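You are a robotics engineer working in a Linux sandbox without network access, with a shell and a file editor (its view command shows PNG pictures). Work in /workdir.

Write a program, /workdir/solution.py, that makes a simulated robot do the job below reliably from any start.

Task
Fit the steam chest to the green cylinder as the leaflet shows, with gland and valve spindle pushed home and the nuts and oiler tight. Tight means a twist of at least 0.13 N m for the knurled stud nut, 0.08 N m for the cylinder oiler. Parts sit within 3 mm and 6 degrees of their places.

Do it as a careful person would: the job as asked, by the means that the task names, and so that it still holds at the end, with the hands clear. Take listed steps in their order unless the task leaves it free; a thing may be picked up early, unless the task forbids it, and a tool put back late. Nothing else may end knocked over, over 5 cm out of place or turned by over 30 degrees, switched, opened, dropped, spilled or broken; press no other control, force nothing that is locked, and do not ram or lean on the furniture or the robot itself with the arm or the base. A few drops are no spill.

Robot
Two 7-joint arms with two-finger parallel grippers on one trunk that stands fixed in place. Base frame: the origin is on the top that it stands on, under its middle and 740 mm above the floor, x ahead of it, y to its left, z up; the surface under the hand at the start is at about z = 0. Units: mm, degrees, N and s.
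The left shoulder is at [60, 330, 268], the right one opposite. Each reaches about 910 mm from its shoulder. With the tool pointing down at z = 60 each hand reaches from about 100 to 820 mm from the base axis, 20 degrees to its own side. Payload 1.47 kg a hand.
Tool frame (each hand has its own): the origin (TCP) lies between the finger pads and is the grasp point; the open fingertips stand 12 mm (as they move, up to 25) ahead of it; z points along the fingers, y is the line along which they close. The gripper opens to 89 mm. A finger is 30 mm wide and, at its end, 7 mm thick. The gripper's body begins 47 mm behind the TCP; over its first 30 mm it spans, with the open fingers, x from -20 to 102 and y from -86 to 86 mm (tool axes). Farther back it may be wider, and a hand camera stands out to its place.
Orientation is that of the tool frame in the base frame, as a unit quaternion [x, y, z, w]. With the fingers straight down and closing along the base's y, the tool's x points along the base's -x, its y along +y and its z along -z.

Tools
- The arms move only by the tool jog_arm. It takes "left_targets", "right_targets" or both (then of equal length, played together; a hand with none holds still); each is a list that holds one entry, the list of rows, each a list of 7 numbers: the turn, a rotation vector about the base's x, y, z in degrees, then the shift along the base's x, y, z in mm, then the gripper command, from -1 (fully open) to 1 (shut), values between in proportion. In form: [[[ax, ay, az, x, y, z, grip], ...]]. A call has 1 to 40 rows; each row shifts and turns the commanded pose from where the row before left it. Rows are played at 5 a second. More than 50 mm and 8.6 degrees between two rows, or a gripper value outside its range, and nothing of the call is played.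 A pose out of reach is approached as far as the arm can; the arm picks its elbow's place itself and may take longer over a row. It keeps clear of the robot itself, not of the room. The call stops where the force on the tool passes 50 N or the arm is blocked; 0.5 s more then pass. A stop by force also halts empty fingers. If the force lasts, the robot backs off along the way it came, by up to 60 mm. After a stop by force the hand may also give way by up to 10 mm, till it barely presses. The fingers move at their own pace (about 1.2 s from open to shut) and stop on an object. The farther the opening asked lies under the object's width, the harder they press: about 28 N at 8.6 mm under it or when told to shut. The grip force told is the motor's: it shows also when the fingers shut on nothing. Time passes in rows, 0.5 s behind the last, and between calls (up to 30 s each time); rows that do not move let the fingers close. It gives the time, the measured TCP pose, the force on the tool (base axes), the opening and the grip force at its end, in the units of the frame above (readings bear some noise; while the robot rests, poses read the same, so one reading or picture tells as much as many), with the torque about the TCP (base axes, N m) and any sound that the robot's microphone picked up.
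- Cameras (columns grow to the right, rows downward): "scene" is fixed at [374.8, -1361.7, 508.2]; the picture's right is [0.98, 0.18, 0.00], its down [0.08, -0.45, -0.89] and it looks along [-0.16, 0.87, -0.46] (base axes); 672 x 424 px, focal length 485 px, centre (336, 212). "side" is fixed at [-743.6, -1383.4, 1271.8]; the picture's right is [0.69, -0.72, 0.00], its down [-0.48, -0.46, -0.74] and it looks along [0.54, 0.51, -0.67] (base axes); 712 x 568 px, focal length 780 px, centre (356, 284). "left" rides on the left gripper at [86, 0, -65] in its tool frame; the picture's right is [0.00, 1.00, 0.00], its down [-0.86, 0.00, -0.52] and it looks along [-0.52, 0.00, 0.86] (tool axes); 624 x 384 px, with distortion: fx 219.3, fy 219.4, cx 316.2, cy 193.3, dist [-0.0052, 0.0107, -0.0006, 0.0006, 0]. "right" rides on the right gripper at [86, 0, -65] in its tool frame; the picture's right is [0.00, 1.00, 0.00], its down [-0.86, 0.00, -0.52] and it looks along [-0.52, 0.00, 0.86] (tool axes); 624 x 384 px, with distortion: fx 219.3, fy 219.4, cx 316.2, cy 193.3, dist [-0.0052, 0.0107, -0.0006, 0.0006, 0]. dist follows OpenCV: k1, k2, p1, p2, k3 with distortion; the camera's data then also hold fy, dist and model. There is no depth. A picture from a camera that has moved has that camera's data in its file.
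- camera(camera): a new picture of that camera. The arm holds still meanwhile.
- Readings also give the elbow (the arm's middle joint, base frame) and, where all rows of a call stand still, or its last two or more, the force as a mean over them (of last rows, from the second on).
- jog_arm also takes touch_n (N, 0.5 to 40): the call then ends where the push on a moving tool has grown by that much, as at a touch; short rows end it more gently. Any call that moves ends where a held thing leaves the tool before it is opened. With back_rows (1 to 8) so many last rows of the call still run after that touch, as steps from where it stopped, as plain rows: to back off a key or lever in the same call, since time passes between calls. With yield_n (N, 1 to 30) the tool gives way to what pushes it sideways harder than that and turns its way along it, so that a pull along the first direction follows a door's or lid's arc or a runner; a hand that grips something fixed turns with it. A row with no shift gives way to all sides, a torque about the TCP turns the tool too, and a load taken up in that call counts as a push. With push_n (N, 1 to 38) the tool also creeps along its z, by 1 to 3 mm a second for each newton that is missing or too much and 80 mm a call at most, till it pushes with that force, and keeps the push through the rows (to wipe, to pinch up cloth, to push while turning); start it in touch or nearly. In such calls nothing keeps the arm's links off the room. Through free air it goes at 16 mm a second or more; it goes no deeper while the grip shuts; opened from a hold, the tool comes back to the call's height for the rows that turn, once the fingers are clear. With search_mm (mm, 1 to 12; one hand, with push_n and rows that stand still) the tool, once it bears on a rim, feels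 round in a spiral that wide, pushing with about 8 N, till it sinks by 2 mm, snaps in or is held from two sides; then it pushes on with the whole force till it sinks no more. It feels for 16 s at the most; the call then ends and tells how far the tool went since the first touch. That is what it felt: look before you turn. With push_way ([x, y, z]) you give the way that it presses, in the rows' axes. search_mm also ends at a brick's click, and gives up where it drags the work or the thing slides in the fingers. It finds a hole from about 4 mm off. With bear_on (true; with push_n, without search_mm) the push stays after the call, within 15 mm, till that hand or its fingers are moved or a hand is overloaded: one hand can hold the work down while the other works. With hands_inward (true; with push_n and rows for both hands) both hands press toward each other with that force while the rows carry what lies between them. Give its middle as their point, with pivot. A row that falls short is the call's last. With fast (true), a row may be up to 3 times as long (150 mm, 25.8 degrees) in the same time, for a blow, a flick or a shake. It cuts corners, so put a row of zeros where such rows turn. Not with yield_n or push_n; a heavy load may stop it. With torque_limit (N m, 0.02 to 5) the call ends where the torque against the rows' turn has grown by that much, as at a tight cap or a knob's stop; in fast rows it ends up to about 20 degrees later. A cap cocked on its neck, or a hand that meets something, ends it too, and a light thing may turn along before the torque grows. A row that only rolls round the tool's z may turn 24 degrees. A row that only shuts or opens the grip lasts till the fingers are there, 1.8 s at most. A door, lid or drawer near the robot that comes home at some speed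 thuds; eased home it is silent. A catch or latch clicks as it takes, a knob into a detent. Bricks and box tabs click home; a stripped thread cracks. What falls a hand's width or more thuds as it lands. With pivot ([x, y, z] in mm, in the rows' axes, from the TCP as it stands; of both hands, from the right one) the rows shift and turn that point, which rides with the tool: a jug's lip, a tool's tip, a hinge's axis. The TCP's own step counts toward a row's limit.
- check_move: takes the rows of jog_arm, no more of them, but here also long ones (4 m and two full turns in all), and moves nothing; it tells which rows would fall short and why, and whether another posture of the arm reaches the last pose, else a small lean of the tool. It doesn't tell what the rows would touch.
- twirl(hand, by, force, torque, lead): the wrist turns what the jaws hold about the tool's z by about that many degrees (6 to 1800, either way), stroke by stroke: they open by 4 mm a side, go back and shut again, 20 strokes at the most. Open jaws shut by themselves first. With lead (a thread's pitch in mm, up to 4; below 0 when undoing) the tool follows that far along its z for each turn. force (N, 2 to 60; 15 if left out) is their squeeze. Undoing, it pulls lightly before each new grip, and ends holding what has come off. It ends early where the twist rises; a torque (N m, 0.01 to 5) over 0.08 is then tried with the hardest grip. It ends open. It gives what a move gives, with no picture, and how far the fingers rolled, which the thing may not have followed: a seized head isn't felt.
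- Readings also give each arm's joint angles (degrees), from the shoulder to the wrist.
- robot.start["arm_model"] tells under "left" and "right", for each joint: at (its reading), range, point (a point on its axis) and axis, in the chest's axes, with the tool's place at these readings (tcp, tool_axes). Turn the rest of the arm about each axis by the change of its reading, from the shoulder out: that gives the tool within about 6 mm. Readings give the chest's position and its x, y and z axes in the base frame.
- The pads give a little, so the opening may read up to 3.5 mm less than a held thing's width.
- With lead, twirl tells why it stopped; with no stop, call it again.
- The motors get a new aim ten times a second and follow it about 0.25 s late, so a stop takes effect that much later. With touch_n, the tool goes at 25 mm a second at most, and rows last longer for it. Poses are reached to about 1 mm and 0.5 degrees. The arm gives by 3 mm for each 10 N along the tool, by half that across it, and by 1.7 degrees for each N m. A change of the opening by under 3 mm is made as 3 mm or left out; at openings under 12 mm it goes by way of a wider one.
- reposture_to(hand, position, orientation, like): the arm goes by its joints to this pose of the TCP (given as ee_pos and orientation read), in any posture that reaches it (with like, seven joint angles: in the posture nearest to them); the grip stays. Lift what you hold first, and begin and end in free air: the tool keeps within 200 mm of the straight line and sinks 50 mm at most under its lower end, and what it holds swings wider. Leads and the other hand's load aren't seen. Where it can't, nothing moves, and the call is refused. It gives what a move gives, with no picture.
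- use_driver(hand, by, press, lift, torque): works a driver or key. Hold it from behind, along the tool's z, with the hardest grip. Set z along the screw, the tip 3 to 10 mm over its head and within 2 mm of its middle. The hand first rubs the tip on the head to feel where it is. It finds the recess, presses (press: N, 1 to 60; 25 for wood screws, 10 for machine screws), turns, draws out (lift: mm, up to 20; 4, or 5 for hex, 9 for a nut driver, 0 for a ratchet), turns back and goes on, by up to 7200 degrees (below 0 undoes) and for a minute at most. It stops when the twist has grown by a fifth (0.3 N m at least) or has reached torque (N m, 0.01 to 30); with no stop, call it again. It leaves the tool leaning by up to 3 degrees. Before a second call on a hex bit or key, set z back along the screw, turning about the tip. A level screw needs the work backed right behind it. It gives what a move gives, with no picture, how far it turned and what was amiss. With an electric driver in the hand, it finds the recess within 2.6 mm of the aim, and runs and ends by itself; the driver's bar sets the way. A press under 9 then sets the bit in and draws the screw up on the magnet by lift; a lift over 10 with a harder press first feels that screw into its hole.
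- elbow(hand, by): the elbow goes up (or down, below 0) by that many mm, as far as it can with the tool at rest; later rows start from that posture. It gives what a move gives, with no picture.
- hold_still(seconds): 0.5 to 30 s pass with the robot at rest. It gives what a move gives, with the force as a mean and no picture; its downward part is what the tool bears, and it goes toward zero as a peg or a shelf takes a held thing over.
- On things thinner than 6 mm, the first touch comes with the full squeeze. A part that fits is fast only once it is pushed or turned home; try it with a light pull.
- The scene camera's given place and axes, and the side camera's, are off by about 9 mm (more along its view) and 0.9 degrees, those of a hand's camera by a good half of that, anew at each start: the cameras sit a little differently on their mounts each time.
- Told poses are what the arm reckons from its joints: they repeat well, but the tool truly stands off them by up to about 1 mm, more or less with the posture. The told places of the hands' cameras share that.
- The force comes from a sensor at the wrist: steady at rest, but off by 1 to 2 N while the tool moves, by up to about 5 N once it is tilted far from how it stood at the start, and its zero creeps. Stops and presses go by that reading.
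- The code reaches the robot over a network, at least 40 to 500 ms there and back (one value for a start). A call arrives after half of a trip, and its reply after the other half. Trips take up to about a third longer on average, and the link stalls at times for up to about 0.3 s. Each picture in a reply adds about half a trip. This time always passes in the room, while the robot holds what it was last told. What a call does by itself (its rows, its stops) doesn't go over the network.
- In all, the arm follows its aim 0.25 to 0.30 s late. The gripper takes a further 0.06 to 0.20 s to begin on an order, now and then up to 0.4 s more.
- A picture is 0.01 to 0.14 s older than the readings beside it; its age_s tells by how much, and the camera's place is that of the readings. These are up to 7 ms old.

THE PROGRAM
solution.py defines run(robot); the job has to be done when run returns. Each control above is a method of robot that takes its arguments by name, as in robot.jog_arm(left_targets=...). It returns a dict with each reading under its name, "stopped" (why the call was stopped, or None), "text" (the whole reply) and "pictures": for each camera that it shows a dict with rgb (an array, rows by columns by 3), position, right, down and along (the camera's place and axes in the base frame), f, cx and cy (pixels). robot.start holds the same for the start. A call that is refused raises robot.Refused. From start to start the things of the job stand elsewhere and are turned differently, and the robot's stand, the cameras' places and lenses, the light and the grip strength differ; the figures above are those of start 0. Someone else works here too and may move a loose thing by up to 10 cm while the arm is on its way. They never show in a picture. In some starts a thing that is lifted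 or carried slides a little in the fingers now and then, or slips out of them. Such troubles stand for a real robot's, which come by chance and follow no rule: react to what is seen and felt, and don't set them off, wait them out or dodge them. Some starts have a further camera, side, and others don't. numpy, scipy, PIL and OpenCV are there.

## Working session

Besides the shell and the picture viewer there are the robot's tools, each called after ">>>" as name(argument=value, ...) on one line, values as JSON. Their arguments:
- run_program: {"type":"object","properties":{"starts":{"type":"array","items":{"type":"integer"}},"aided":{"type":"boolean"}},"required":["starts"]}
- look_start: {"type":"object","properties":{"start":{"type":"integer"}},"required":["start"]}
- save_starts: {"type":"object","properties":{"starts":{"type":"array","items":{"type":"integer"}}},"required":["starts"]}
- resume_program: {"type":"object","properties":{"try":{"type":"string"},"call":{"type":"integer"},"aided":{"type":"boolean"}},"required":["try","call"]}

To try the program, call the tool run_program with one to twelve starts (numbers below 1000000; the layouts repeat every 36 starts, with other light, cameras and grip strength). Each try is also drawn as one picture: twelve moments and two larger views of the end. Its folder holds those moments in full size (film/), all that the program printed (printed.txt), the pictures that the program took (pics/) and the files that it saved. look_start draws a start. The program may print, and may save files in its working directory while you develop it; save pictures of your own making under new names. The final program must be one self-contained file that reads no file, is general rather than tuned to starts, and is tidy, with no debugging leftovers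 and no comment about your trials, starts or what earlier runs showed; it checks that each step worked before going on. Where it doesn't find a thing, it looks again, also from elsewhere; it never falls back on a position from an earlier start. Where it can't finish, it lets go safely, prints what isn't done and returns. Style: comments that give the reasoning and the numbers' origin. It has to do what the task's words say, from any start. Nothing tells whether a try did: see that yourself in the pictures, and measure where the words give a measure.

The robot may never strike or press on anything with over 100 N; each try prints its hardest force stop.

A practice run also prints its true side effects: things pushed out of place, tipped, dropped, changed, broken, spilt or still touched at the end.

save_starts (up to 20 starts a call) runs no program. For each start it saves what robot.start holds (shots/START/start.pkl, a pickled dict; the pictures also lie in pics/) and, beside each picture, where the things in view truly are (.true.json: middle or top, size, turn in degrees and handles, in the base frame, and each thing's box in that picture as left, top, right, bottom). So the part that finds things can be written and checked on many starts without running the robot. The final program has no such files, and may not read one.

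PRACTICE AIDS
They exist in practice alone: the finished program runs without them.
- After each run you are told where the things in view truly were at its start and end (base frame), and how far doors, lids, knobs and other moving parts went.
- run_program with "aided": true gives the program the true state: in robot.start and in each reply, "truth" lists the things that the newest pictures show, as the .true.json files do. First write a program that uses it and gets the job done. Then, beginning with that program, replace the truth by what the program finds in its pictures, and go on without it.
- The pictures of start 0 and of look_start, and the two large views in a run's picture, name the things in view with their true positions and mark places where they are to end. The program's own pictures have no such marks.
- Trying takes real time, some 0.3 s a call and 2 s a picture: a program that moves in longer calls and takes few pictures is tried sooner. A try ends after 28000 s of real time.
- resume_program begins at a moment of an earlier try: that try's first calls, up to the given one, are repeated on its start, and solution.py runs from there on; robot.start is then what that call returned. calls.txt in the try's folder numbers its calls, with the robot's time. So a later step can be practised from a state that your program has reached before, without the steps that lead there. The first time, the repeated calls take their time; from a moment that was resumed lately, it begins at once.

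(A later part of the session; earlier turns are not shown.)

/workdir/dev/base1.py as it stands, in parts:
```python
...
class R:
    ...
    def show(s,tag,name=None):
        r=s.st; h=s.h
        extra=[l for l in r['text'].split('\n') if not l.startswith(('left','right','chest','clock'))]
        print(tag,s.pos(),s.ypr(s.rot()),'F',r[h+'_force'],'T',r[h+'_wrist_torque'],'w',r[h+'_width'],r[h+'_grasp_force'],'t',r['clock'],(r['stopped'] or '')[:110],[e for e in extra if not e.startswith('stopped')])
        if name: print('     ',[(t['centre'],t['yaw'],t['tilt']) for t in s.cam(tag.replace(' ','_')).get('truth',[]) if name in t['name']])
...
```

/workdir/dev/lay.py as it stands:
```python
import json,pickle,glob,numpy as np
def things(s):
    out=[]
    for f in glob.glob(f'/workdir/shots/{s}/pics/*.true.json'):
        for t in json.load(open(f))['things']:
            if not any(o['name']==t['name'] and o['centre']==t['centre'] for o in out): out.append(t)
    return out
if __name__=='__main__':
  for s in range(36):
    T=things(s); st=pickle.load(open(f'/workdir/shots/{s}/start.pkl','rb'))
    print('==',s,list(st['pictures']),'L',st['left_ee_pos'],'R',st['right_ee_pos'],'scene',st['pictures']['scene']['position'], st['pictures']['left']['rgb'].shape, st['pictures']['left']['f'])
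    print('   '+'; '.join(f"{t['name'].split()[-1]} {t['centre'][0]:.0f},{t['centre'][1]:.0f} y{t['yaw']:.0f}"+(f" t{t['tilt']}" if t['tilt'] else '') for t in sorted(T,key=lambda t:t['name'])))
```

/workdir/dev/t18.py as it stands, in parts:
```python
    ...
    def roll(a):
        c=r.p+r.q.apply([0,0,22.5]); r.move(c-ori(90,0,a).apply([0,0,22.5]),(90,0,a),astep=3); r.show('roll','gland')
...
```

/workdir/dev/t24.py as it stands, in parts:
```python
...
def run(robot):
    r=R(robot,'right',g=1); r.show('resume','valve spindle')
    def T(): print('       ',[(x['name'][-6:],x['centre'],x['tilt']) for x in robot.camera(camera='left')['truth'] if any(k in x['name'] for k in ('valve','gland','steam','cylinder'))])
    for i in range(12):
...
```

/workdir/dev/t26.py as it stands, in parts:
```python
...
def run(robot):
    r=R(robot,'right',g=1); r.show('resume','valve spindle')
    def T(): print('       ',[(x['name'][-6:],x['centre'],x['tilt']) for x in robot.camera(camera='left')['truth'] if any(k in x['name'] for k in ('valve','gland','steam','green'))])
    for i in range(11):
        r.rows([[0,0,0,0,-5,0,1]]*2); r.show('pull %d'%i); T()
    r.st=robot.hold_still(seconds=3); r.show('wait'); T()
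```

View /workdir/dev/m.png

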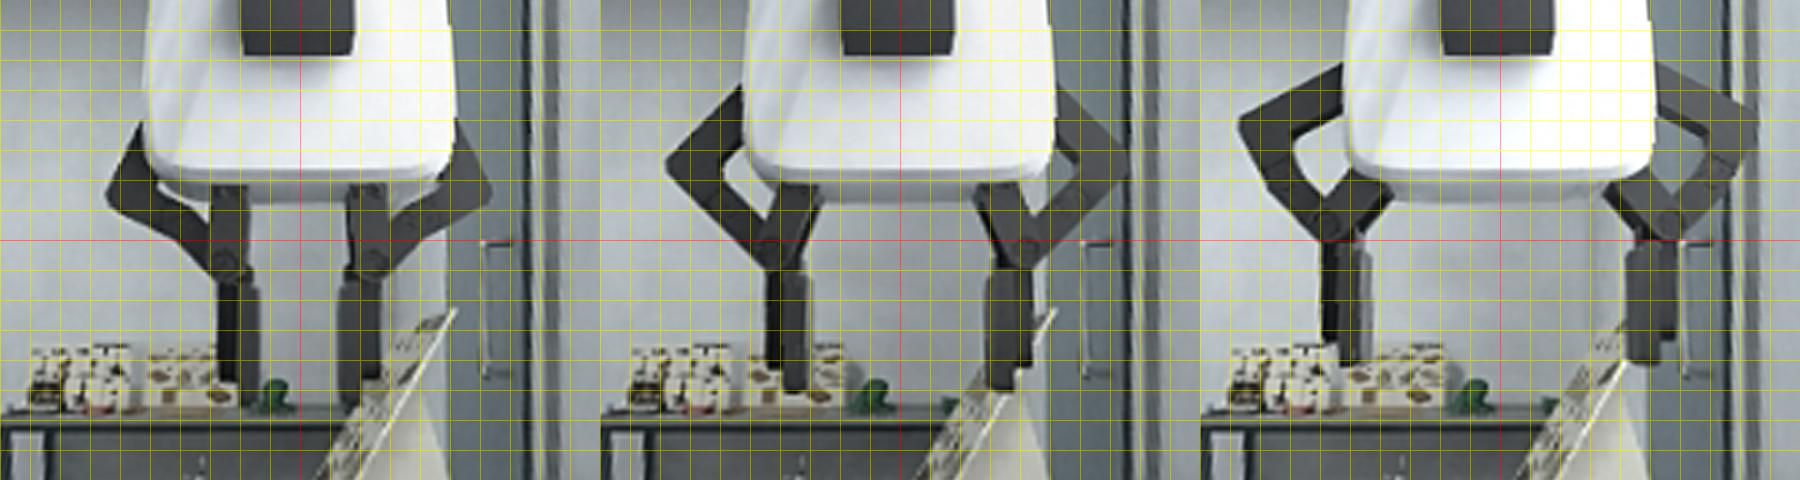

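```bash
mkdir -p /workdir/src; cd /workdir/src; cat > a_shapes.py <<'E'
"""Fit the steam chest to the green cylinder, as the leaflet shows.

Leaflet order: gasket, slide valve, chest (bore on the piston rod's side), gland, valve
spindle, second gasket, cover, four nuts, oiler.

Everything is found with the two hand cameras. Colour proposes where a part lies; its edges,
matched to a model of the part, give its pose. Units are mm, degrees, N and N m.
"""
import functools
import itertools

import cv2
import numpy as np
from scipy.ndimage import map_coordinates
from scipy.spatial import ConvexHull
from scipy.spatial.transform import Rotation

# ------------------------------------------------------------------------------------------
# Poses, as 4 x 4 matrices
# ------------------------------------------------------------------------------------------
X, Y, Z = np.eye(3)
inv = np.linalg.inv
norm = np.linalg.norm


def rigid(rotation, xyz):
    m = np.eye(4)
    m[:3, :3], m[:3, 3] = rotation, xyz
    return m


def turn(degrees):
    """The rotation matrix of a rotation vector."""
    return cv2.Rodrigues(np.radians(np.asarray(degrees, float)))[0]


def pose(xyz=(0, 0, 0), yaw=0, pitch=0, roll=0):
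    return rigid(turn(yaw * Z) @ turn(pitch * Y) @ turn(roll * X), xyz)


def apply(m, points):
    return np.asarray(points, float) @ m[:3, :3].T + m[:3, 3]


def moved(m, shift=(0, 0, 0), degrees=(0, 0, 0)):
    """A pose shifted, and turned about its own origin, both in the base's axes."""
    return rigid(turn(degrees) @ m[:3, :3], m[:3, 3] + shift)


def difference(a, b):
    """The shift and the rotation vector that take pose a to pose b."""
    rotation = Rotation.from_matrix(b[:3, :3] @ a[:3, :3].T)
    return b[:3, 3] - a[:3, 3], rotation.as_rotvec(degrees=True)


def angle_between(a, b):
    return np.degrees(np.arccos(np.clip(a @ b / (norm(a) * norm(b)), -1, 1)))


def heading(vector):
    return np.degrees(np.arctan2(vector[1], vector[0]))


def wrap(degrees):
    return (degrees + 180) % 360 - 180


def unit(vectors):
    return vectors / np.maximum(norm(vectors, axis=-1, keepdims=True), 1e-9)


# ------------------------------------------------------------------------------------------
# Shapes
# ------------------------------------------------------------------------------------------
class Shape:
    """A thing's geometry: convex solids (what it fills, hides and looks like, listed from
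    the bottom up), sharp edges, and turned surfaces, whose outline depends on the viewer."""

    def __init__(self):
        self.solids = []                # (colour, corners, bounding planes)
        self.edges = np.zeros((0, 6))   # a point on an edge, and the edge's direction there
        self.turned = np.zeros((0, 8))  # a point on an axis, the axis, the radius, its slope

    def solid(self, colour, corners):
        corners = np.array(corners, float)
        planes = np.unique(ConvexHull(corners).equations.round(5), axis=0)
        self.solids.append((colour, corners, planes))

    def box(self, colour, xs, ys, zs):
        self.solid(colour, list(itertools.product(xs, ys, zs)))

    def frame(self, colour, outer, inner, zs):
        """A plate with a window; outer and inner are half lengths and half widths."""
        for s in (-1, 1):
            self.box(colour, (-outer[0], outer[0]), (s * inner[1], s * outer[1]), zs)
            self.box(colour, (s * inner[0], s * outer[0]), (-inner[1], inner[1]), zs)

    @staticmethod
    def spokes(axis, count):
        a = 2 * np.pi * np.arange(count)[:, None] / count
        return np.cos(a) * Y + np.sin(a) * np.cross(axis, Y)

    def lathe(self, colour, origin, axis, profile, sides=12, outlined=True):
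        """A turned solid about x or z; the profile lists (place along the axis, radius)."""
        for (s0, r0), (s1, r1) in zip(profile, profile[1:]):
            self.solid(colour, np.vstack([origin + s * axis + r * self.spokes(axis, sides)
                                          for s, r in ((s0, r0), (s1, r1))]))
            if outlined:
                rows = [[*(origin + (s0 + (s1 - s0) * t) * axis), *axis, r0 + (r1 - r0) * t,
                         (r1 - r0) / (s1 - s0)] for t in self.stations(s1 - s0, 2.5)]
                self.turned = np.vstack([self.turned, rows])

    @staticmethod
    def stations(length, spacing):
        count = max(1, int(abs(length) / spacing))
        return (np.arange(count) + 0.5) / count

    def line(self, a, b, spacing=2.5):
        a, b = np.array(a, float), np.array(b, float)
        rows = [[*(a + (b - a) * t), *unit(b - a)] for t in self.stations(norm(b - a), spacing)]
        self.edges = np.vstack([self.edges, rows])

    def rectangle(self, centre, a, b, corner=1.0, spacing=4):
        """A level outline of half sizes a and b, less its rounded corners."""
        x, y, z = centre
        for s in (-1, 1):
            self.line((x - a + corner, y + s * b, z), (x + a - corner, y + s * b, z), spacing)
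            self.line((x + s * a, y - b + corner, z), (x + s * a, y + b - corner, z), spacing)

    def circle(self, centre, axis, radius, count=12):
        out = self.spokes(axis, count)
        self.edges = np.vstack([self.edges, np.c_[centre + radius * out, np.cross(axis, out)]])

    @functools.cached_property
    def corners(self):
        return np.vstack([corners for _, corners, _ in self.solids])

    @functools.cached_property
    def middle(self):
        return (self.corners.min(0) + self.corners.max(0)) / 2

    @functools.cached_property
    def radius(self):
        return norm(self.corners - self.middle, axis=1).max()

    @functools.cached_property
    def skin(self):
        """Points along the solids' edges and diagonals, 4 mm apart (more on long ones)."""
        points = [self.corners]
        for _, corners, _ in self.solids:
            pairs = {pair for face in ConvexHull(corners).simplices
                     for pair in itertools.combinations(sorted(face), 2)}
            for a, b in (corners[list(pair)] for pair in pairs):
                t = self.stations(norm(b - a), max(4, norm(b - a) / 12))
                points.append(a + (b - a) * t[:, None])
        return np.unique(np.vstack(points).round(1), axis=0)

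    def outline(self, eye):
        """Points and directions of all edges, hidden or not, for a viewer at eye."""
        centre, axis = self.turned[:, :3], self.turned[:, 3:6]
        radius, slope = self.turned[:, 6:7], self.turned[:, 7:]
        along = ((eye - centre) * axis).sum(1, keepdims=True)
        across = eye - centre - along * axis
        # The line of sight grazes a cone where the cosine from the viewer's side is this.
        cosine = (radius + slope * along) / np.maximum(norm(across, axis=1, keepdims=True), 1e-6)
        grazed = np.abs(cosine[:, 0]) < 0.95
        sine = np.sqrt(np.maximum(1 - cosine ** 2, 0))
        rows = [self.edges]
        for s in (-1, 1):
            out = cosine * unit(across) + s * sine * np.cross(axis, unit(across))
            rows.append(np.c_[centre + radius * out, unit(axis + slope * out)][grazed])
        rows = np.vstack(rows)
        return rows[:, :3], rows[:, 3:]

    def hides(self, eye, points, grow):
        """Which points lie behind the shape, seen from eye, with the shape grown by grow."""
        hidden = np.zeros(len(points), bool)
        for _, _, planes in self.solids:
            outside = planes[:, :3] @ eye + planes[:, 3] - grow
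            rate = (points - eye) @ planes[:, :3].T
            rate[np.abs(rate) < 1e-9] = 1e-9
            crossing = -outside / rate
            enters = np.where(rate < 0, crossing, 0).max(1)
            leaves = np.where(rate > 0, crossing, 1).min(1)
            hidden |= np.maximum(enters, 0) < np.minimum(leaves, 1)
        return hidden


# The sizes below were measured in close pictures of the parts. Each part's x is the way that
# the piston rod points once it is fitted, and its z is then up.
STUDS = [np.array([x, y, 0.0]) for x, y in ((40, 21.5), (-40, -21.5), (40, -21.5), (-40, 21.5))]
STUD_TOP = 130
PLATE = (48, 29)        # half length and half width of the gaskets, the chest and the cover
ORIGIN = np.zeros(3)


def cylinder_shape():
    s = Shape()
    s.box("green", (-60, 60), (-50, 50), (0, 8))
    s.lathe("green", 45 * Z, X, [(-52, 32), (52, 32)], outlined=False)
    for end in (-1, 1):
        s.lathe(None, 45 * Z, X, [(52 * end, 31), (59 * end, 31)], outlined=False)
    s.lathe("brass", 45 * Z, X, [(59, 9), (70, 9)], outlined=False)
    s.lathe("steel", 45 * Z, X, [(70, 4), (100, 4)])
    s.box("green", (-49, 49), (-30, 30), (45, 77))
    s.box("steel", (-49, 49), (-30, 30), (77, 78))
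    s.rectangle((0, 0, 78), 49, 30, corner=4)
    for x, half in ((-11, 1.55), (0, 3.2), (11, 1.55)):      # the steam ports
        s.rectangle((x, 0, 78), half, 10, spacing=3)
    for stud in STUDS:
        s.lathe(None, stud, Z, [(78, 2.5), (STUD_TOP - 2, 2.5)], sides=8)
    return s


def plate_edges(s, z):
    s.rectangle((0, 0, z), *PLATE, corner=5)
    for stud in STUDS:
        s.circle(stud + z * Z, Z, 3.1, 8)


def gasket_shape():
    s = Shape()
    s.frame("copper", PLATE, (30.5, 15), (0, 2))
    plate_edges(s, 2)
    s.rectangle((0, 0, 2), 30.5, 15)
    return s


def valve_shape():
    s = Shape()
    s.box("bronze", (-15, 15), (-14, 14), (0, 11))
    for side in (-1, 1):
        s.box("bronze", (-15, 15), (4 * side, 14 * side), (11, 22))
        s.line((-13, 14 * side, 22), (13, 14 * side, 22))
        s.line((-11, 4 * side, 22), (11, 4 * side, 22))
        s.line((15 * side, -13, 0), (15 * side, 13, 0))
        s.line((-13, 14 * side, 0), (13, 14 * side, 0))
        for end in (-15, 15):
            s.line((end, 7 * side, 22), (end, 13 * side, 22), 2)
            s.line((end, 14 * side, 2), (end, 14 * side, 20), 4)
    return s


def chest_shape():
    s = Shape()
    s.frame("green", PLATE, (32, 15), (0, 25))
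    s.frame("steel", PLATE, (32, 15), (25, 26))
    plate_edges(s, 26)
    s.rectangle((0, 0, 26), 32, 15)
    return s


def gland_shape():
    """The origin is on the axis, at the shoulder between the spigot and the hexagon."""
    s = Shape()
    s.lathe("brass", ORIGIN, X, [(-12, 6), (0, 6)])
    s.lathe("brass", ORIGIN, X, [(0, 11.5), (14, 11.5)], sides=6, outlined=False)
    corners = 11.5 * s.spokes(X, 6)
    for a, b in zip(corners, np.roll(corners, 1, 0)):
        s.line(a + X, a + 13 * X)
        s.line(a, b)
        s.line(a + 14 * X, b + 14 * X)
    s.circle(-12 * X, X, 6)
    return s


def spindle_shape():
    """The origin is on the axis, where the rod meets the head."""
    s = Shape()
    s.lathe("steel", ORIGIN, X, [(-104, 0.8), (-98, 3), (0, 3)], sides=8)
    s.lathe("steel", ORIGIN, X, [(0, 7.5), (24, 7.5)])
    for x in (0, 24):
        s.circle(x * X, X, 7.5, 24)
    return s


def cover_shape():
    s = Shape()
    s.box("green", (-PLATE[0], PLATE[0]), (-PLATE[1], PLATE[1]), (0, 8))
    s.lathe("green", ORIGIN, Z, [(8, 10), (16, 10)], outlined=False)
    s.lathe("brass", ORIGIN, Z, [(16, 3), (25, 3)], sides=8)
    plate_edges(s, 8)
    return s


def nut_shape():
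    s = Shape()
    s.lathe("brass", ORIGIN, Z, [(0, 8.8), (12, 8.8)], sides=16)
    for z in (0, 12):
        s.circle(z * Z, Z, 8.8, 24)
        s.circle(z * Z, Z, 2.6, 12)
    return s


def oiler_shape():
    """The origin is at the end of the stem, which screws on to the cover's nipple."""
    s = Shape()
    s.lathe("brass", ORIGIN, Z, [(0, 6.5), (9, 6.5), (14, 12), (28, 12)])
    s.lathe("brass", ORIGIN, Z, [(28, 13), (31, 13), (34, 4)])
    s.lathe("brass", ORIGIN, Z, [(34, 3), (38, 3)], sides=8)
    for z, radius, count in ((0, 6.5, 16), (14, 12, 24), (31, 13, 24), (38, 3, 8)):
        s.circle(z * Z, Z, radius, count)
    return s


def rack_shape():
    s = Shape()
    s.box("wood", (-37.5, 37.5), (-85, 85), (0, 6))
    for side in (-1, 1):
        s.box("wood", (22 * side, 30 * side), (-85, 85), (6, 20))
    s.rectangle((0, 0, 6), 37.5, 85, spacing=8)
    return s


def rest_shape():
    s = Shape()
    s.box("wood", (-50, 50), (-17.5, 17.5), (0, 6))
    for x in (-35.5, 35.5):
        s.box("wood", (x - 3, x + 3), (-9, 9), (6, 27))
    s.rectangle((0, 0, 6), 50, 17.5)
    return s


SHAPES = {"cylinder": cylinder_shape(), "gasket": gasket_shape(), "valve": valve_shape(),
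          "chest": chest_shape(), "gland": gland_shape(), "spindle": spindle_shape(),
          "cover": cover_shape(), "nut": nut_shape(), "oiler": oiler_shape(),
          "rack": rack_shape(), "rest": rest_shape()}

FULL_OPENING = 89


def tip_reach(opening):
    """How far the fingertips stand ahead of the TCP: they swing on 55 mm links, and are
    12 mm ahead when fully open and 25 mm at the most."""
    return np.sqrt(55 ** 2 - (opening / 2 - 9) ** 2) - 30


@functools.lru_cache(maxsize=None)
def hand_shape(opening, whole=True):
    """The hand in its tool frame; unless whole, only what its own camera can see of it."""
    s = Shape()
    half, tip = opening / 2, tip_reach(opening)
    knuckle = (half + 55 - 0.14 * opening, -35 - 0.37 * opening)
    link = [(half, tip - 42), (half + 17, tip - 42), knuckle, (50, -95), (half / 2, -50)]
    for side in (-1, 1):
        s.box(None, (-15, 15), (side * half, side * (half + 7)), (tip - 42, tip))
        s.box(None, (-12, 12), (side * (half + 7), side * (half + 14)), (tip - 42, tip - 8))
        s.solid(None, [(x, side * y, z) for x in (-15, 15) for y, z in link])
    s.solid(None, [(side * x, y, z) for side in (-1, 1) for y in (-52, 52)
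                   for x, z in ((21, -47), (30, -77), (40, -170))])
    if whole:
        s.box(None, (74, 108), (-24, 24), (-100, -60))      # the camera
        s.box(None, (-63, -35), (-20, 20), (-122, -82))     # a box opposite it
        s.lathe(None, ORIGIN, Z, [(-290, 55), (-170, 46)], sides=8, outlined=False)
    return s


class Thing:
    def __init__(self, kind, at, shape=None):
        self.kind, self.pose = kind, at
        self.shape = shape or SHAPES[kind]
        self.seat = None        # once it is fitted: its place in the cylinder's frame

    @property
    def centre(self):
        return apply(self.pose, self.shape.middle)

    def at(self, other_pose):
        return Thing(self.kind, other_pose, self.shape)
E
cat > b_edges.py <<'E'


# ------------------------------------------------------------------------------------------
# Pictures, and poses from their edges
# ------------------------------------------------------------------------------------------
def camera_pose(picture):
    axes = np.array([picture["right"], picture["down"], picture["along"]], float).T
    return rigid(Rotation.from_matrix(axes).as_matrix(), picture["position"])


class View:
    """A picture from a hand's camera. The arm's current correction of the camera's mount is
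    applied whenever the view is used, so earlier views gain from a later calibration."""

    def __init__(self, picture, arm):
        self.arm, self.rgb = arm, picture["rgb"]
        self.told = camera_pose(picture)
        self.tool = self.told @ inv(arm.told_mount)
        self.hand = Thing("hand", self.tool, hand_shape(round(arm.width), False))
        self.focal = np.array([picture["f"], picture.get("fy", picture["f"])], float)
        self.middle = np.array([picture["cx"], picture["cy"]], float)
        self.distortion = np.array(picture.get("dist", np.zeros(5)), float)
        self.size = np.array(self.rgb.shape[1::-1])

    @property
    def camera(self):
        return self.told @ self.arm.mount_error

    def project(self, points):
        """Pixels of points that are given in the camera's frame."""
        depth = np.maximum(points[..., 2], 1.0)
        x, y = np.clip(points[..., 0] / depth, -3, 3), np.clip(points[..., 1] / depth, -3, 3)
        k1, k2, p1, p2, k3 = self.distortion[:5]
        r = np.minimum(x * x + y * y, 3.5)      # the lens model holds to the picture's corner
        radial = 1 + r * (k1 + r * (k2 + r * k3))
        return np.stack([x * radial + 2 * p1 * x * y + p2 * (r + 2 * x * x),
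                         y * radial + 2 * p2 * x * y + p1 * (r + 2 * y * y)],
                        -1) * self.focal + self.middle

    def pixels(self, points):
        return self.project(apply(inv(self.camera), points))

    def inside(self, pixels, border=3):
        return ((pixels >= border) & (pixels < self.size - 1 - border)).all(-1)

    def rays(self, pixels):
        (fx, fy), (cx, cy) = self.focal, self.middle
        flat = cv2.undistortPoints(np.array(pixels, float).reshape(-1, 1, 2), np.array(
            [[fx, 0, cx], [0, fy, cy], [0, 0, 1]]), self.distortion)[:, 0]
        return np.c_[flat, np.ones(len(flat))] @ self.camera[:3, :3].T

    def on_level(self, pixel, z):
        ray, eye = self.rays(pixel)[0], self.camera[:3, 3]
        return eye + ray * (z - eye[2]) / min(ray[2], -1e-3)

    @functools.cached_property
    def channels(self):
        """Brightness and two colour differences. Colour counts more, since shadows and
        highlights make edges in brightness that are no edges of a part."""
        r, g, b = cv2.split(cv2.GaussianBlur(self.rgb.astype(np.float32), (0, 0), 0.6))
        return [(r + g + b) / 3, 1.2 * (r - b), 2 * g - r - b]

    @functools.cached_property
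    def grain(self):
        """Each pixel's edge as a complex number: twice the angle of its normal, and a size
        that levels off at 1 for a clear edge."""
        smooth = [cv2.GaussianBlur(c, (0, 0), 0.8) for c in self.channels]
        slopes = [cv2.Sobel(c, -1, 1, 0) / 8 + 1j * cv2.Sobel(c, -1, 0, 1) / 8 for c in smooth]
        energy = sum(np.abs(s) ** 2 for s in slopes)
        return sum(s * s for s in slopes) / (energy + 4 * np.sqrt(energy) + 4)

    def visible_edges(self, thing, others=()):
        """Points and directions, in the thing's frame, of those of its edges that show."""
        eye = self.camera[:3, 3]
        own_eye = apply(inv(thing.pose), eye)
        points, ways = thing.shape.outline(own_eye)
        world = apply(thing.pose, points)
        shows = self.inside(self.pixels(world)) & ~thing.shape.hides(own_eye, points, -0.3)
        for other, grow in [(self.hand, 1.0)] + [(o, 0.3) for o in others if o is not thing]:
            back = inv(other.pose)
            shows &= ~other.shape.hides(apply(back, eye), apply(back, world), grow)
        return points[shows], ways[shows]

    def pixels_and_normals(self, at, points, ways):
        pixels = self.pixels(apply(at, points))
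        along = unit(self.pixels(apply(at, points + 0.1 * ways)) - pixels)
        return pixels, along[:, ::-1] * (1, -1)

    def edges_near(self, pixels, normals, reach):
        """The offset of the clearest edge within reach along each normal, or NaN."""
        step = 0.25
        offsets = np.arange(-reach - 0.5, reach + 0.6, step)
        probe = pixels[:, None] + offsets[:, None] * normals[:, None]
        values = np.stack([map_coordinates(c, (probe[..., 1], probe[..., 0]), order=3,
                                           mode="nearest", prefilter=False)
                           for c in self.channels], -1)
        slope, offsets = norm(values[:, 4:] - values[:, :-4], axis=2), offsets[2:-2]
        before, here, after = slope[:, :-2], slope[:, 1:-1], slope[:, 2:]
        peaks = (here >= before) & (here > after) & (here > 4)
        best = (peaks * here * np.exp(-(offsets[1:-1] / reach) ** 2)).argmax(1)
        i = np.arange(len(pixels))
        a, b, c = before[i, best], here[i, best], after[i, best]
        summit = offsets[best + 1] + step * 0.5 * (a - c) / np.minimum(a - 2 * b + c, -1e-6)
        return np.where(peaks[i, best], summit, np.nan)

    def support(self, thing, others=()):
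        """The share of a thing's visible edges that the picture bears out within a pixel."""
        points, ways = self.visible_edges(thing, others)
        if len(points) < 8:
            return 0.0
        pixels, normals = self.pixels_and_normals(thing.pose, points, ways)
        column, row = pixels.round().astype(int).T
        aligned = (self.grain[row, column] * (normals @ (1, -1j)) ** 2).real > 0.15
        return float(np.mean(aligned & (np.abs(self.edges_near(pixels, normals, 2)) < 1)))

    def scan(self, thing, shifts, turns, others=()):
        """Try every shift with every turn (about the thing's middle, in the base's axes) and
        move the thing to where its edges lie best on the picture's. Returns that score."""
        points, ways = self.visible_edges(thing, others)
        if len(points) < 8:
            return 0.0
        keep = np.linspace(0, len(points) - 1, min(len(points), 160)).astype(int)
        points, ways, shifts = points[keep], ways[keep], np.array(shifts, float)
        to_camera, centre, best = inv(self.camera), thing.centre, (-np.inf, None)
        for degrees in turns:
            at = rigid(turn(degrees), centre) @ pose(-centre) @ thing.pose
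            normals = self.pixels_and_normals(at, points, ways)[1]
            pixels = self.project(apply(to_camera @ at, points)
                                  + (shifts @ to_camera[:3, :3].T)[:, None])
            column, row = np.moveaxis(np.clip(pixels + 0.5, 0, self.size - 1).astype(int), -1, 0)
            scores = (self.grain[row, column] * (normals @ (1, -1j)) ** 2).real.mean(1)
            if scores.max() > best[0]:
                best = scores.max(), moved(at, shifts[scores.argmax()])
        thing.pose = best[1]
        return float(best[0])


def lattice(*axes):
    """All sums of multiples of some directions; each is given as (direction, range, step)."""
    lines = [np.arange(-reach, reach + step / 2, step)[:, None] * way for way, reach, step in axes]
    return np.array([sum(parts) for parts in itertools.product(*lines)])


def fit_edges(views, spreads, others=(), reaches=(3, 2, 1.5), mount_spread=None):
    """Move things until their edges lie on the pictures' edges.

    spreads gives for each thing how far it is expected to be off: three shifts and three
    turns in its own axes, or a matrix whose columns are such motions. A fitted part moves
    with the cylinder as well. With mount_spread the camera's mount is corrected too."""
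    things = list(spreads)
    starts = [thing.pose for thing in things]
    motions = [np.diag(s) if np.ndim(s) == 1 else np.array(s) for s in spreads.values()]
    arm = views[0].arm
    if mount_spread is not None:
        starts.append(arm.mount_error)
        motions.append(np.diag(mount_spread))
    ends = np.cumsum([m.shape[1] for m in motions])
    everything = things + [o for o in others if o not in spreads]

    def place(x):
        steps = [motion @ part for motion, part in zip(motions, np.split(x, ends[:-1]))]
        poses = [start @ rigid(turn(step[3:]), step[:3]) for start, step in zip(starts, steps)]
        carried = np.eye(4)
        for thing, start, at in zip(things, starts, poses):
            if thing.kind == "cylinder":
                carried = at @ inv(start)
            thing.pose = at if thing.seat is None else carried @ at
        if mount_spread is not None:
            arm.mount_error = poses[-1]

    def misses(x, matches):
        place(x)
        return np.concatenate([((view.pixels(apply(thing.pose, points)) - found) * normals).sum(1)
                               for view, thing, points, found, normals in matches])

    x = np.zeros(ends[-1])
    for reach in reaches:
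        matches = []
        for view, thing in itertools.product(views, things):
            points, ways = view.visible_edges(thing, everything)
            pixels, normals = view.pixels_and_normals(thing.pose, points, ways)
            offsets = view.edges_near(pixels, normals, reach)
            ok = np.isfinite(offsets)
            matches.append((view, thing, points[ok],
                            pixels[ok] + offsets[ok, None] * normals[ok], normals[ok]))
        miss = misses(x, matches)
        slopes = np.array([(misses(x + 0.01 * e, matches) - miss) / 0.01
                           for e in np.eye(len(x))]).T
        step = np.zeros(len(x))
        for scale in reach * np.array([0.6, 0.4, 0.3, 0.25, 0.25, 0.25]):
            # Neighbouring points share their errors, so each counts as if good to 0.7 pixels.
            weights = 1 / (1 + ((miss + slopes @ step) / scale) ** 2) / 0.7 ** 2
            step = -np.linalg.solve(slopes.T * weights @ slopes + np.eye(len(x)),
                                    slopes.T @ (weights * miss) + x)
        x += step
        place(x)
E
cat > /workdir/dev/lib.py <<'E'
import glob,pickle,sys,os,json,time
src=''.join(open(f).read() for f in sorted(glob.glob('/workdir/src/*.py')))
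open('/tmp/prog.py','w').write(src)
exec(compile(src,'/tmp/prog.py','exec'))
np.set_printoptions(precision=2,suppress=True,linewidth=170)
MOUNT=rigid(Rotation.from_matrix(np.array([[0,1,0],[-.857,0,-.515],[-.515,0,.857]]).T).as_matrix(),[86,0,-65])
class FakeArm:
    def __init__(s,side='right',width=89): s.side=side; s.width=width; s.told_mount=MOUNT; s.mount_error=np.eye(4)
def ypr(m):
    return Rotation.from_matrix(m[:3,:3]).as_euler('ZYX',degrees=True)
def ps(m): return np.r_[m[:3,3],ypr(m)]
def overlay(v,things,k=4,pad=10,others=(),wire=False,box=None,txt=None):
    U=[];W=[]
    for t in things:
        P,T=v.visible_edges(t,list(things)+list(others)); U.append(v.pixels(apply(t.pose,P))); W.append(v.pixels(apply(t.pose,t.shape.corners)))
    u=np.vstack(U); w=np.vstack(W)
    a=np.clip(w.min(0).astype(int)-pad,0,v.size-8); b=np.clip(w.max(0).astype(int)+pad,a+8,v.size)
    if box is not None: a=np.array(box[:2]); b=np.array(box[2:])
    if k is None: k=max(1,min(8,int(min(470/(b-a)[0],470/(b-a)[1])*4)/4))
    im=cv2.resize(v.rgb[a[1]:b[1],a[0]:b[0],::-1],None,fx=k,fy=k,interpolation=cv2.INTER_CUBIC)
    if wire:
        for t in things:
            for c,C,_ in t.shape.solids:
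                h=cv2.convexHull((((v.pixels(apply(t.pose,C))-a+.5)*k-.5)*16).astype(np.int32)); cv2.polylines(im,[h],True,(0,255,255),1,16,4)
    for p in (u-a+.5)*k-.5: cv2.circle(im,(int(p[0]*16),int(p[1]*16)),20,(0,0,255),-1,16,4)
    if txt: cv2.putText(im,txt,(3,14),0,.45,(255,255,255),1,16)
    return im
def grid(ims,nc,fn='/workdir/dev/m.png'):
    h=max(i.shape[0] for i in ims); w=max(i.shape[1] for i in ims)
    nr=-(-len(ims)//nc); M=np.zeros((nr*h,nc*w,3),np.uint8)
    for k,i in enumerate(ims): M[k//nc*h:k//nc*h+i.shape[0],k%nc*w:k%nc*w+i.shape[1]]=i
    cv2.imwrite(fn,M)
KIND={'green cylinder':'cylinder','copper gasket':'gasket','slide valve':'valve','steam chest':'chest','brass gland':'gland','valve spindle':'spindle','chest cover':'cover','knurled stud nut':'nut','cylinder oiler':'oiler','gasket rack':'rack','spindle rest':'rest'}
def from_truth(t):
    k=KIND.get(t['name'])
    if not k: return None
    R=pose(yaw=t['yaw'])
    if k=='oiler' and t['tilt']>45: R=pose(yaw=t['yaw']+180,pitch=86)
    mid=SHAPES[k].middle if k!='cylinder' else np.array([19,0,65])
    R[:3,3]=np.array(t['centre'])-R[:3,:3]@mid
    return Thing(k,R)
E
cat > /workdir/dev/n1.py <<'E'
from lib import *
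from lay import things
T=[x for x in map(from_truth,things(5)) if x]; G={t.kind:t for t in T}
A={'right':FakeArm(),'left':FakeArm('left')}
def V(n):
    p=pickle.load(open(f'/workdir/runs/005_start5/{n}.pkl','rb'))['pictures']; h=list(p)[0]; return View(p[h],A[h])
print(apply(inv(pose((296.2,6.5,169.3),90.2,180)),[0,0,0]),ps(V('cyl1').tool))
cyl=G['cylinder']; vs=[V(f'cyl{i}') for i in range(1,11)]
t0=time.time()
for v in vs:
    c=cyl.at(cyl.pose); s=v.scan(c,lattice((X,15,1.5),(Y,15,1.5),(Z,15,3)),lattice((Z,2,2))); fit_edges([v],{c:[3,3,3,1,1,2]}); print(round(s,2),ps(c.pose),v.support(c))
print(time.time()-t0)
A['right'].mount_error=rigid(np.eye(3),MOUNT[:3,:3].T@[0,0,10])
fit_edges(vs,{cyl:[3,3,.01,.01,.01,2]},reaches=(8,6,4,3,2,1.5),mount_spread=[8,8,8,1,1,1]); print(ps(cyl.pose),ps(A['right'].mount_error),[round(v.support(cyl),2) for v in vs],time.time()-t0)
grid([overlay(vs[i],[cyl],k=3.2,wire=True) for i in (0,1,4,5,7,9)],3)
E
cd /workdir/dev; python n1.py
```

```text
[  5.47 296.22 169.3 ] [295.35   5.19 169.12 -89.92   0.61 179.88]
0.68 [295.95  19.88 -11.06 -90.38   0.36  -0.9 ] 0.8131487889273357
0.58 [296.44  23.64  -7.75 -89.99   0.24  -0.9 ] 0.8057553956834532
0.66 [292.33  18.27 -10.61 -90.32  -0.42  -0.86] 0.7705479452054794
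0.64 [289.51  14.74 -11.55 -90.51  -0.84  -0.64] 0.7272727272727273
0.57 [285.63  14.5   -8.02 -90.1   -1.01  -0.6 ] 0.7667844522968198
0.59 [295.36  14.9  -12.63 -90.8   -0.5   -0.49] 0.708904109589041
0.65 [292.33  11.13 -10.4  -90.63  -0.63   0.76] 0.8100358422939068
0.63 [295.31   8.42 -10.99 -90.34  -0.43   0.89] 0.8472727272727273
0.62 [295.03   5.27  -8.66 -90.1   -0.37   0.95] 0.8858267716535433
0.74 [301.5   13.51 -10.89 -90.39   0.69   0.49] 0.8850174216027874
2.155103921890259
[295.68  14.22  -0.   -90.06  -0.     0.  ] [  3.64   2.38 -11.98  -0.76  -0.59   0.33] [0.82, 0.78, 0.78, 0.72, 0.77, 0.7, 0.78, 0.85, 0.87, 0.89] 2.5442416667938232
```

View /workdir/dev/m.png

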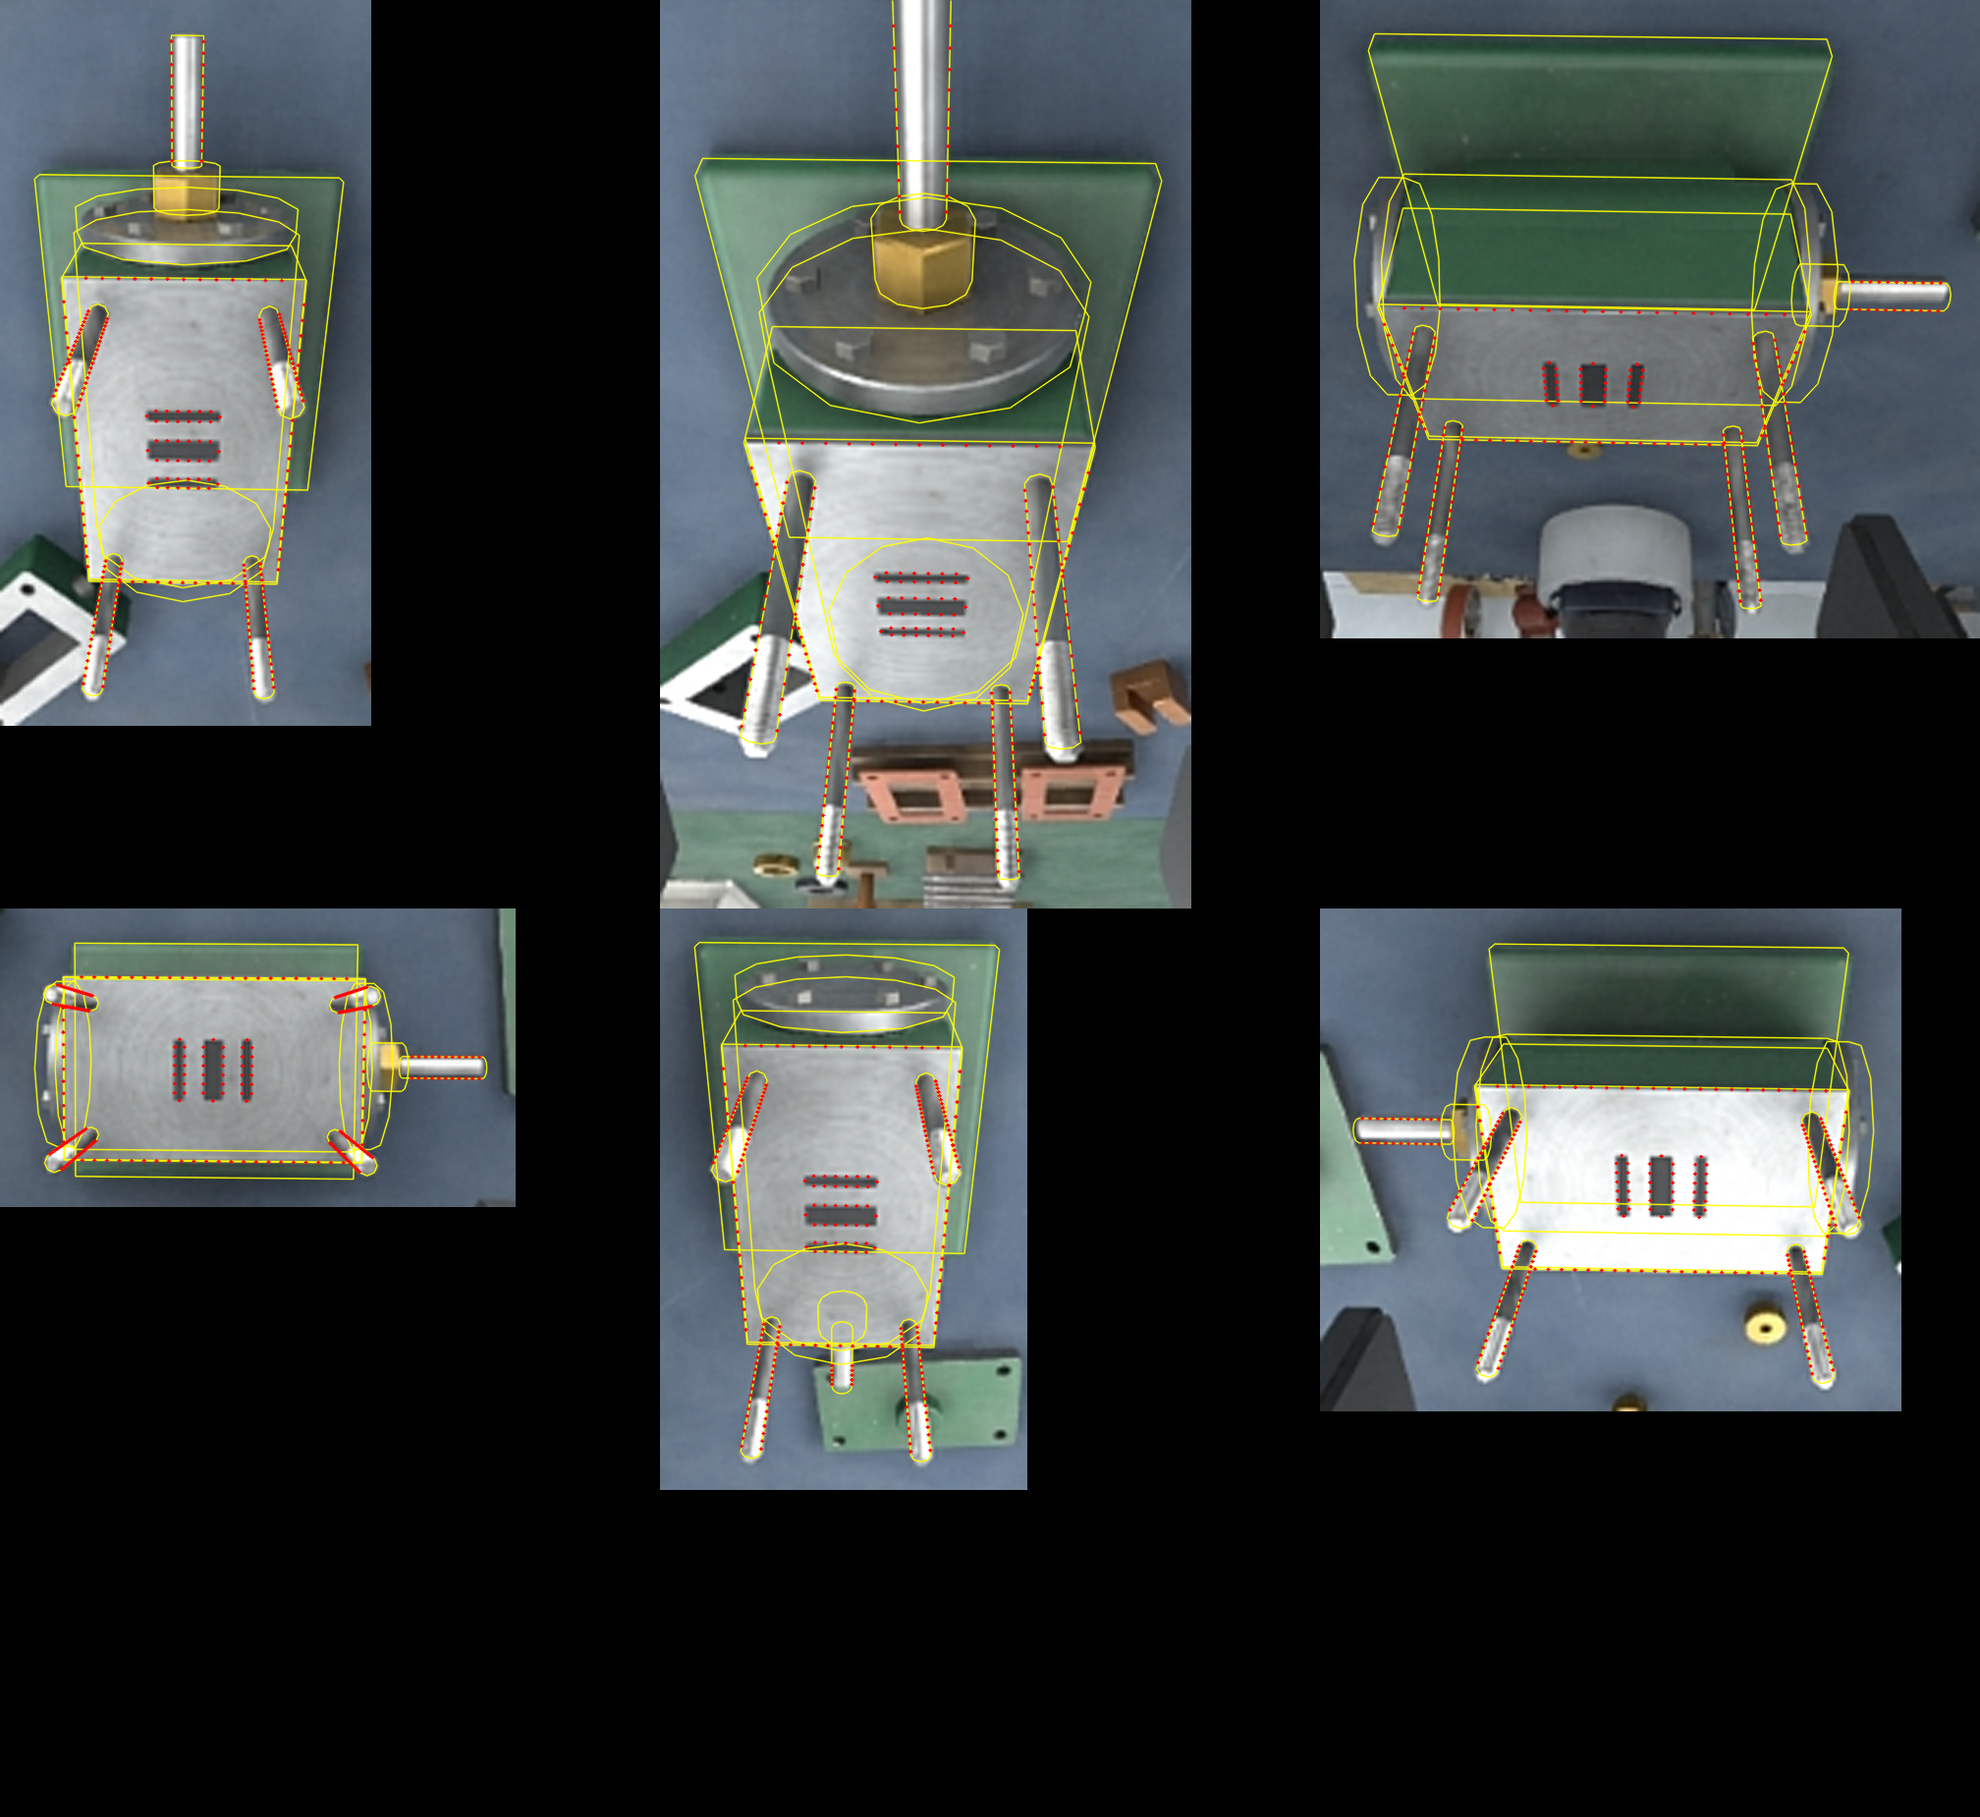

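```bash
cd /workdir; sed -i 's/\[(52 \* end, 31), (59 \* end, 31)\]/[(52 * end, 30), (57 * end, 30)]/; s/\[(59, 9), (70, 9)\]/[(57, 8), (69, 8)]/; s/\[(70, 4), (100, 4)\]/[(69, 4), (100, 4)]/' src/a_shapes.py
cat > dev/n2.py <<'E'
from lib import *
from lay import things
T=[x for x in map(from_truth,things(5)) if x]; G={t.kind:t for t in T}
A={'right':FakeArm(),'left':FakeArm('left')}
def V(n):
    p=pickle.load(open(f'/workdir/runs/005_start5/{n}.pkl','rb'))['pictures']; h=list(p)[0]; return View(p[h],A[h])
A['right'].mount_error=pose([3.64,2.38,-11.98],-.76,-.59,.33)
ch=G['chest']; vs=[V(f'chest{i}') for i in range(3)]
for v in vs:
    c=ch.at(ch.pose); s=v.scan(c,lattice((X,15,1.5),(Y,15,1.5),(Z,15,3)),lattice((Z,2,2))); fit_edges([v],{c:[3,3,3,1,1,2]}); print(round(s,2),ps(c.pose),v.support(c))
A['left'].mount_error=inv(v.told)@ch.pose@inv(c.pose)@v.told
fit_edges(vs,{ch:[3,3,.01,.01,.01,2]},reaches=(8,6,4,3,2,1.5),mount_spread=[8,8,8,1,1,1]); print(ps(ch.pose),ps(A['left'].mount_error),[round(v.support(ch),2) for v in vs])
ims=[]
for n,ks in [('chest0',['chest']),('chest2',['chest']),('cover1',['cover']),('gasket0',['rack','gasket']),('valve0',['valve']),('valve1',['valve']),('gland0',['gland']),('gland1',['gland']),('gland2',['gland']),('nut0',['nut']),('oiler0',['oiler']),('oiler1',['oiler']),('oiler2',['oiler']),('spin0',['rest','spindle']),('spin1',['rest','spindle'])]:
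    v=V(n); ts=[min([t for t in T if t.kind==k],key=lambda t:norm(t.centre-v.tool[:3,3])) for k in ks]; t0=[ps(t.pose) for t in ts]; ts=[t.at(t.pose) for t in ts]
    for t in ts:
        s=v.scan(t,lattice((X,3,.7),(Y,3,.7)),lattice((Z,4,2)),ts); R=t.pose[:3,:3].T
        fit_edges([v],{t:np.array([[*(R@X*2),0,0,0],[*(R@Y*2),0,0,0],[*(R@Z*.2),0,0,0],[0,0,0,*(R@Z*3)]]).T},ts)
    print(n,round(s,2),[ps(t.pose)-a for t,a in zip(ts,t0)],[round(v.support(t,ts),2) for t in ts])
    im=overlay(v,ts,k=None,pad=5,wire=ks[0] in('rack','rest','cover'),txt=n); f=330/max(im.shape[:2]); ims.append(cv2.resize(im,None,fx=f,fy=f,interpolation=cv2.INTER_AREA))
grid(ims,5)
E
cd dev; python n2.py
```

```text
0.87 [ 378.61  163.17   -0.97 -134.5    -0.42   -0.18] 1.0
0.84 [ 373.28  163.53   -0.95 -134.49   -0.02    0.61] 1.0
0.81 [ 372.79  158.4    -1.25 -134.49    0.31    0.01] 1.0
[ 375.71  160.79    0.   -133.98   -0.      0.  ] [ 0.31 -3.93 -2.83 -0.53  0.03 -0.47] [1.0, 1.0, 1.0]
chest0 0.91 [array([ 0.04, -0.04,  0.05, -0.05,  0.  , -0.  ])] [1.0]
chest2 0.86 [array([ 0.05,  0.07, -0.07, -0.02,  0.  , -0.  ])] [1.0]
cover1 0.81 [array([-0.05, -1.5 , -0.17, -0.37,  0.  ,  0.  ])] [0.98]
gasket0 0.87 [array([ 1.74, -3.23,  0.  ,  3.54,  0.  ,  0.  ]), array([0.54, 0.65, 0.09, 0.69, 0.  , 0.  ])] [0.28, 0.95]
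valve0 0.85 [array([0.08, 0.48, 0.02, 0.3 , 0.  , 0.  ])] [1.0]
valve1 0.86 [array([-0.01,  0.93, -0.04,  0.03,  0.  ,  0.  ])] [1.0]
gland0 0.01 [array([-0.87,  0.5 ,  0.  ,  2.  ,  0.  ,  0.  ])] [0.0]
gland1 0.02 [array([-2.93,  0.49,  0.  ,  4.  ,  0.  ,  0.  ])] [0.0]
gland2 0.02 [array([ 2.63, -3.  ,  0.  ,  2.  ,  0.  ,  0.  ])] [0.0]
nut0 0.83 [array([-0.85, -0.82,  0.01, -2.  ,  0.  ,  0.  ])] [0.84]
oiler0 0.63 [array([-0.63, -0.59, -0.04, -0.04,  0.  ,  0.  ])] [0.77]
oiler1 0.64 [array([-1.2 , -0.72, -0.04, -0.18,  0.  ,  0.  ])] [0.8]
oiler2 0.59 [array([-1.58, -1.37, -0.06, -0.12, -0.  , -0.  ])] [0.79]
spin0 0.65 [array([-0.47,  0.18,  0.08,  0.26,  0.  ,  0.  ]), array([ 0.09, -0.94, -0.03,  0.6 ,  0.  ,  0.  ])] [0.95, 0.54]
spin1 0.74 [array([ 1.58, -0.63,  0.06,  0.26,  0.  ,  0.  ]), array([ 0.07,  0.49, -0.03,  1.17,  0.  ,  0.  ])] [0.77, 0.64]
```

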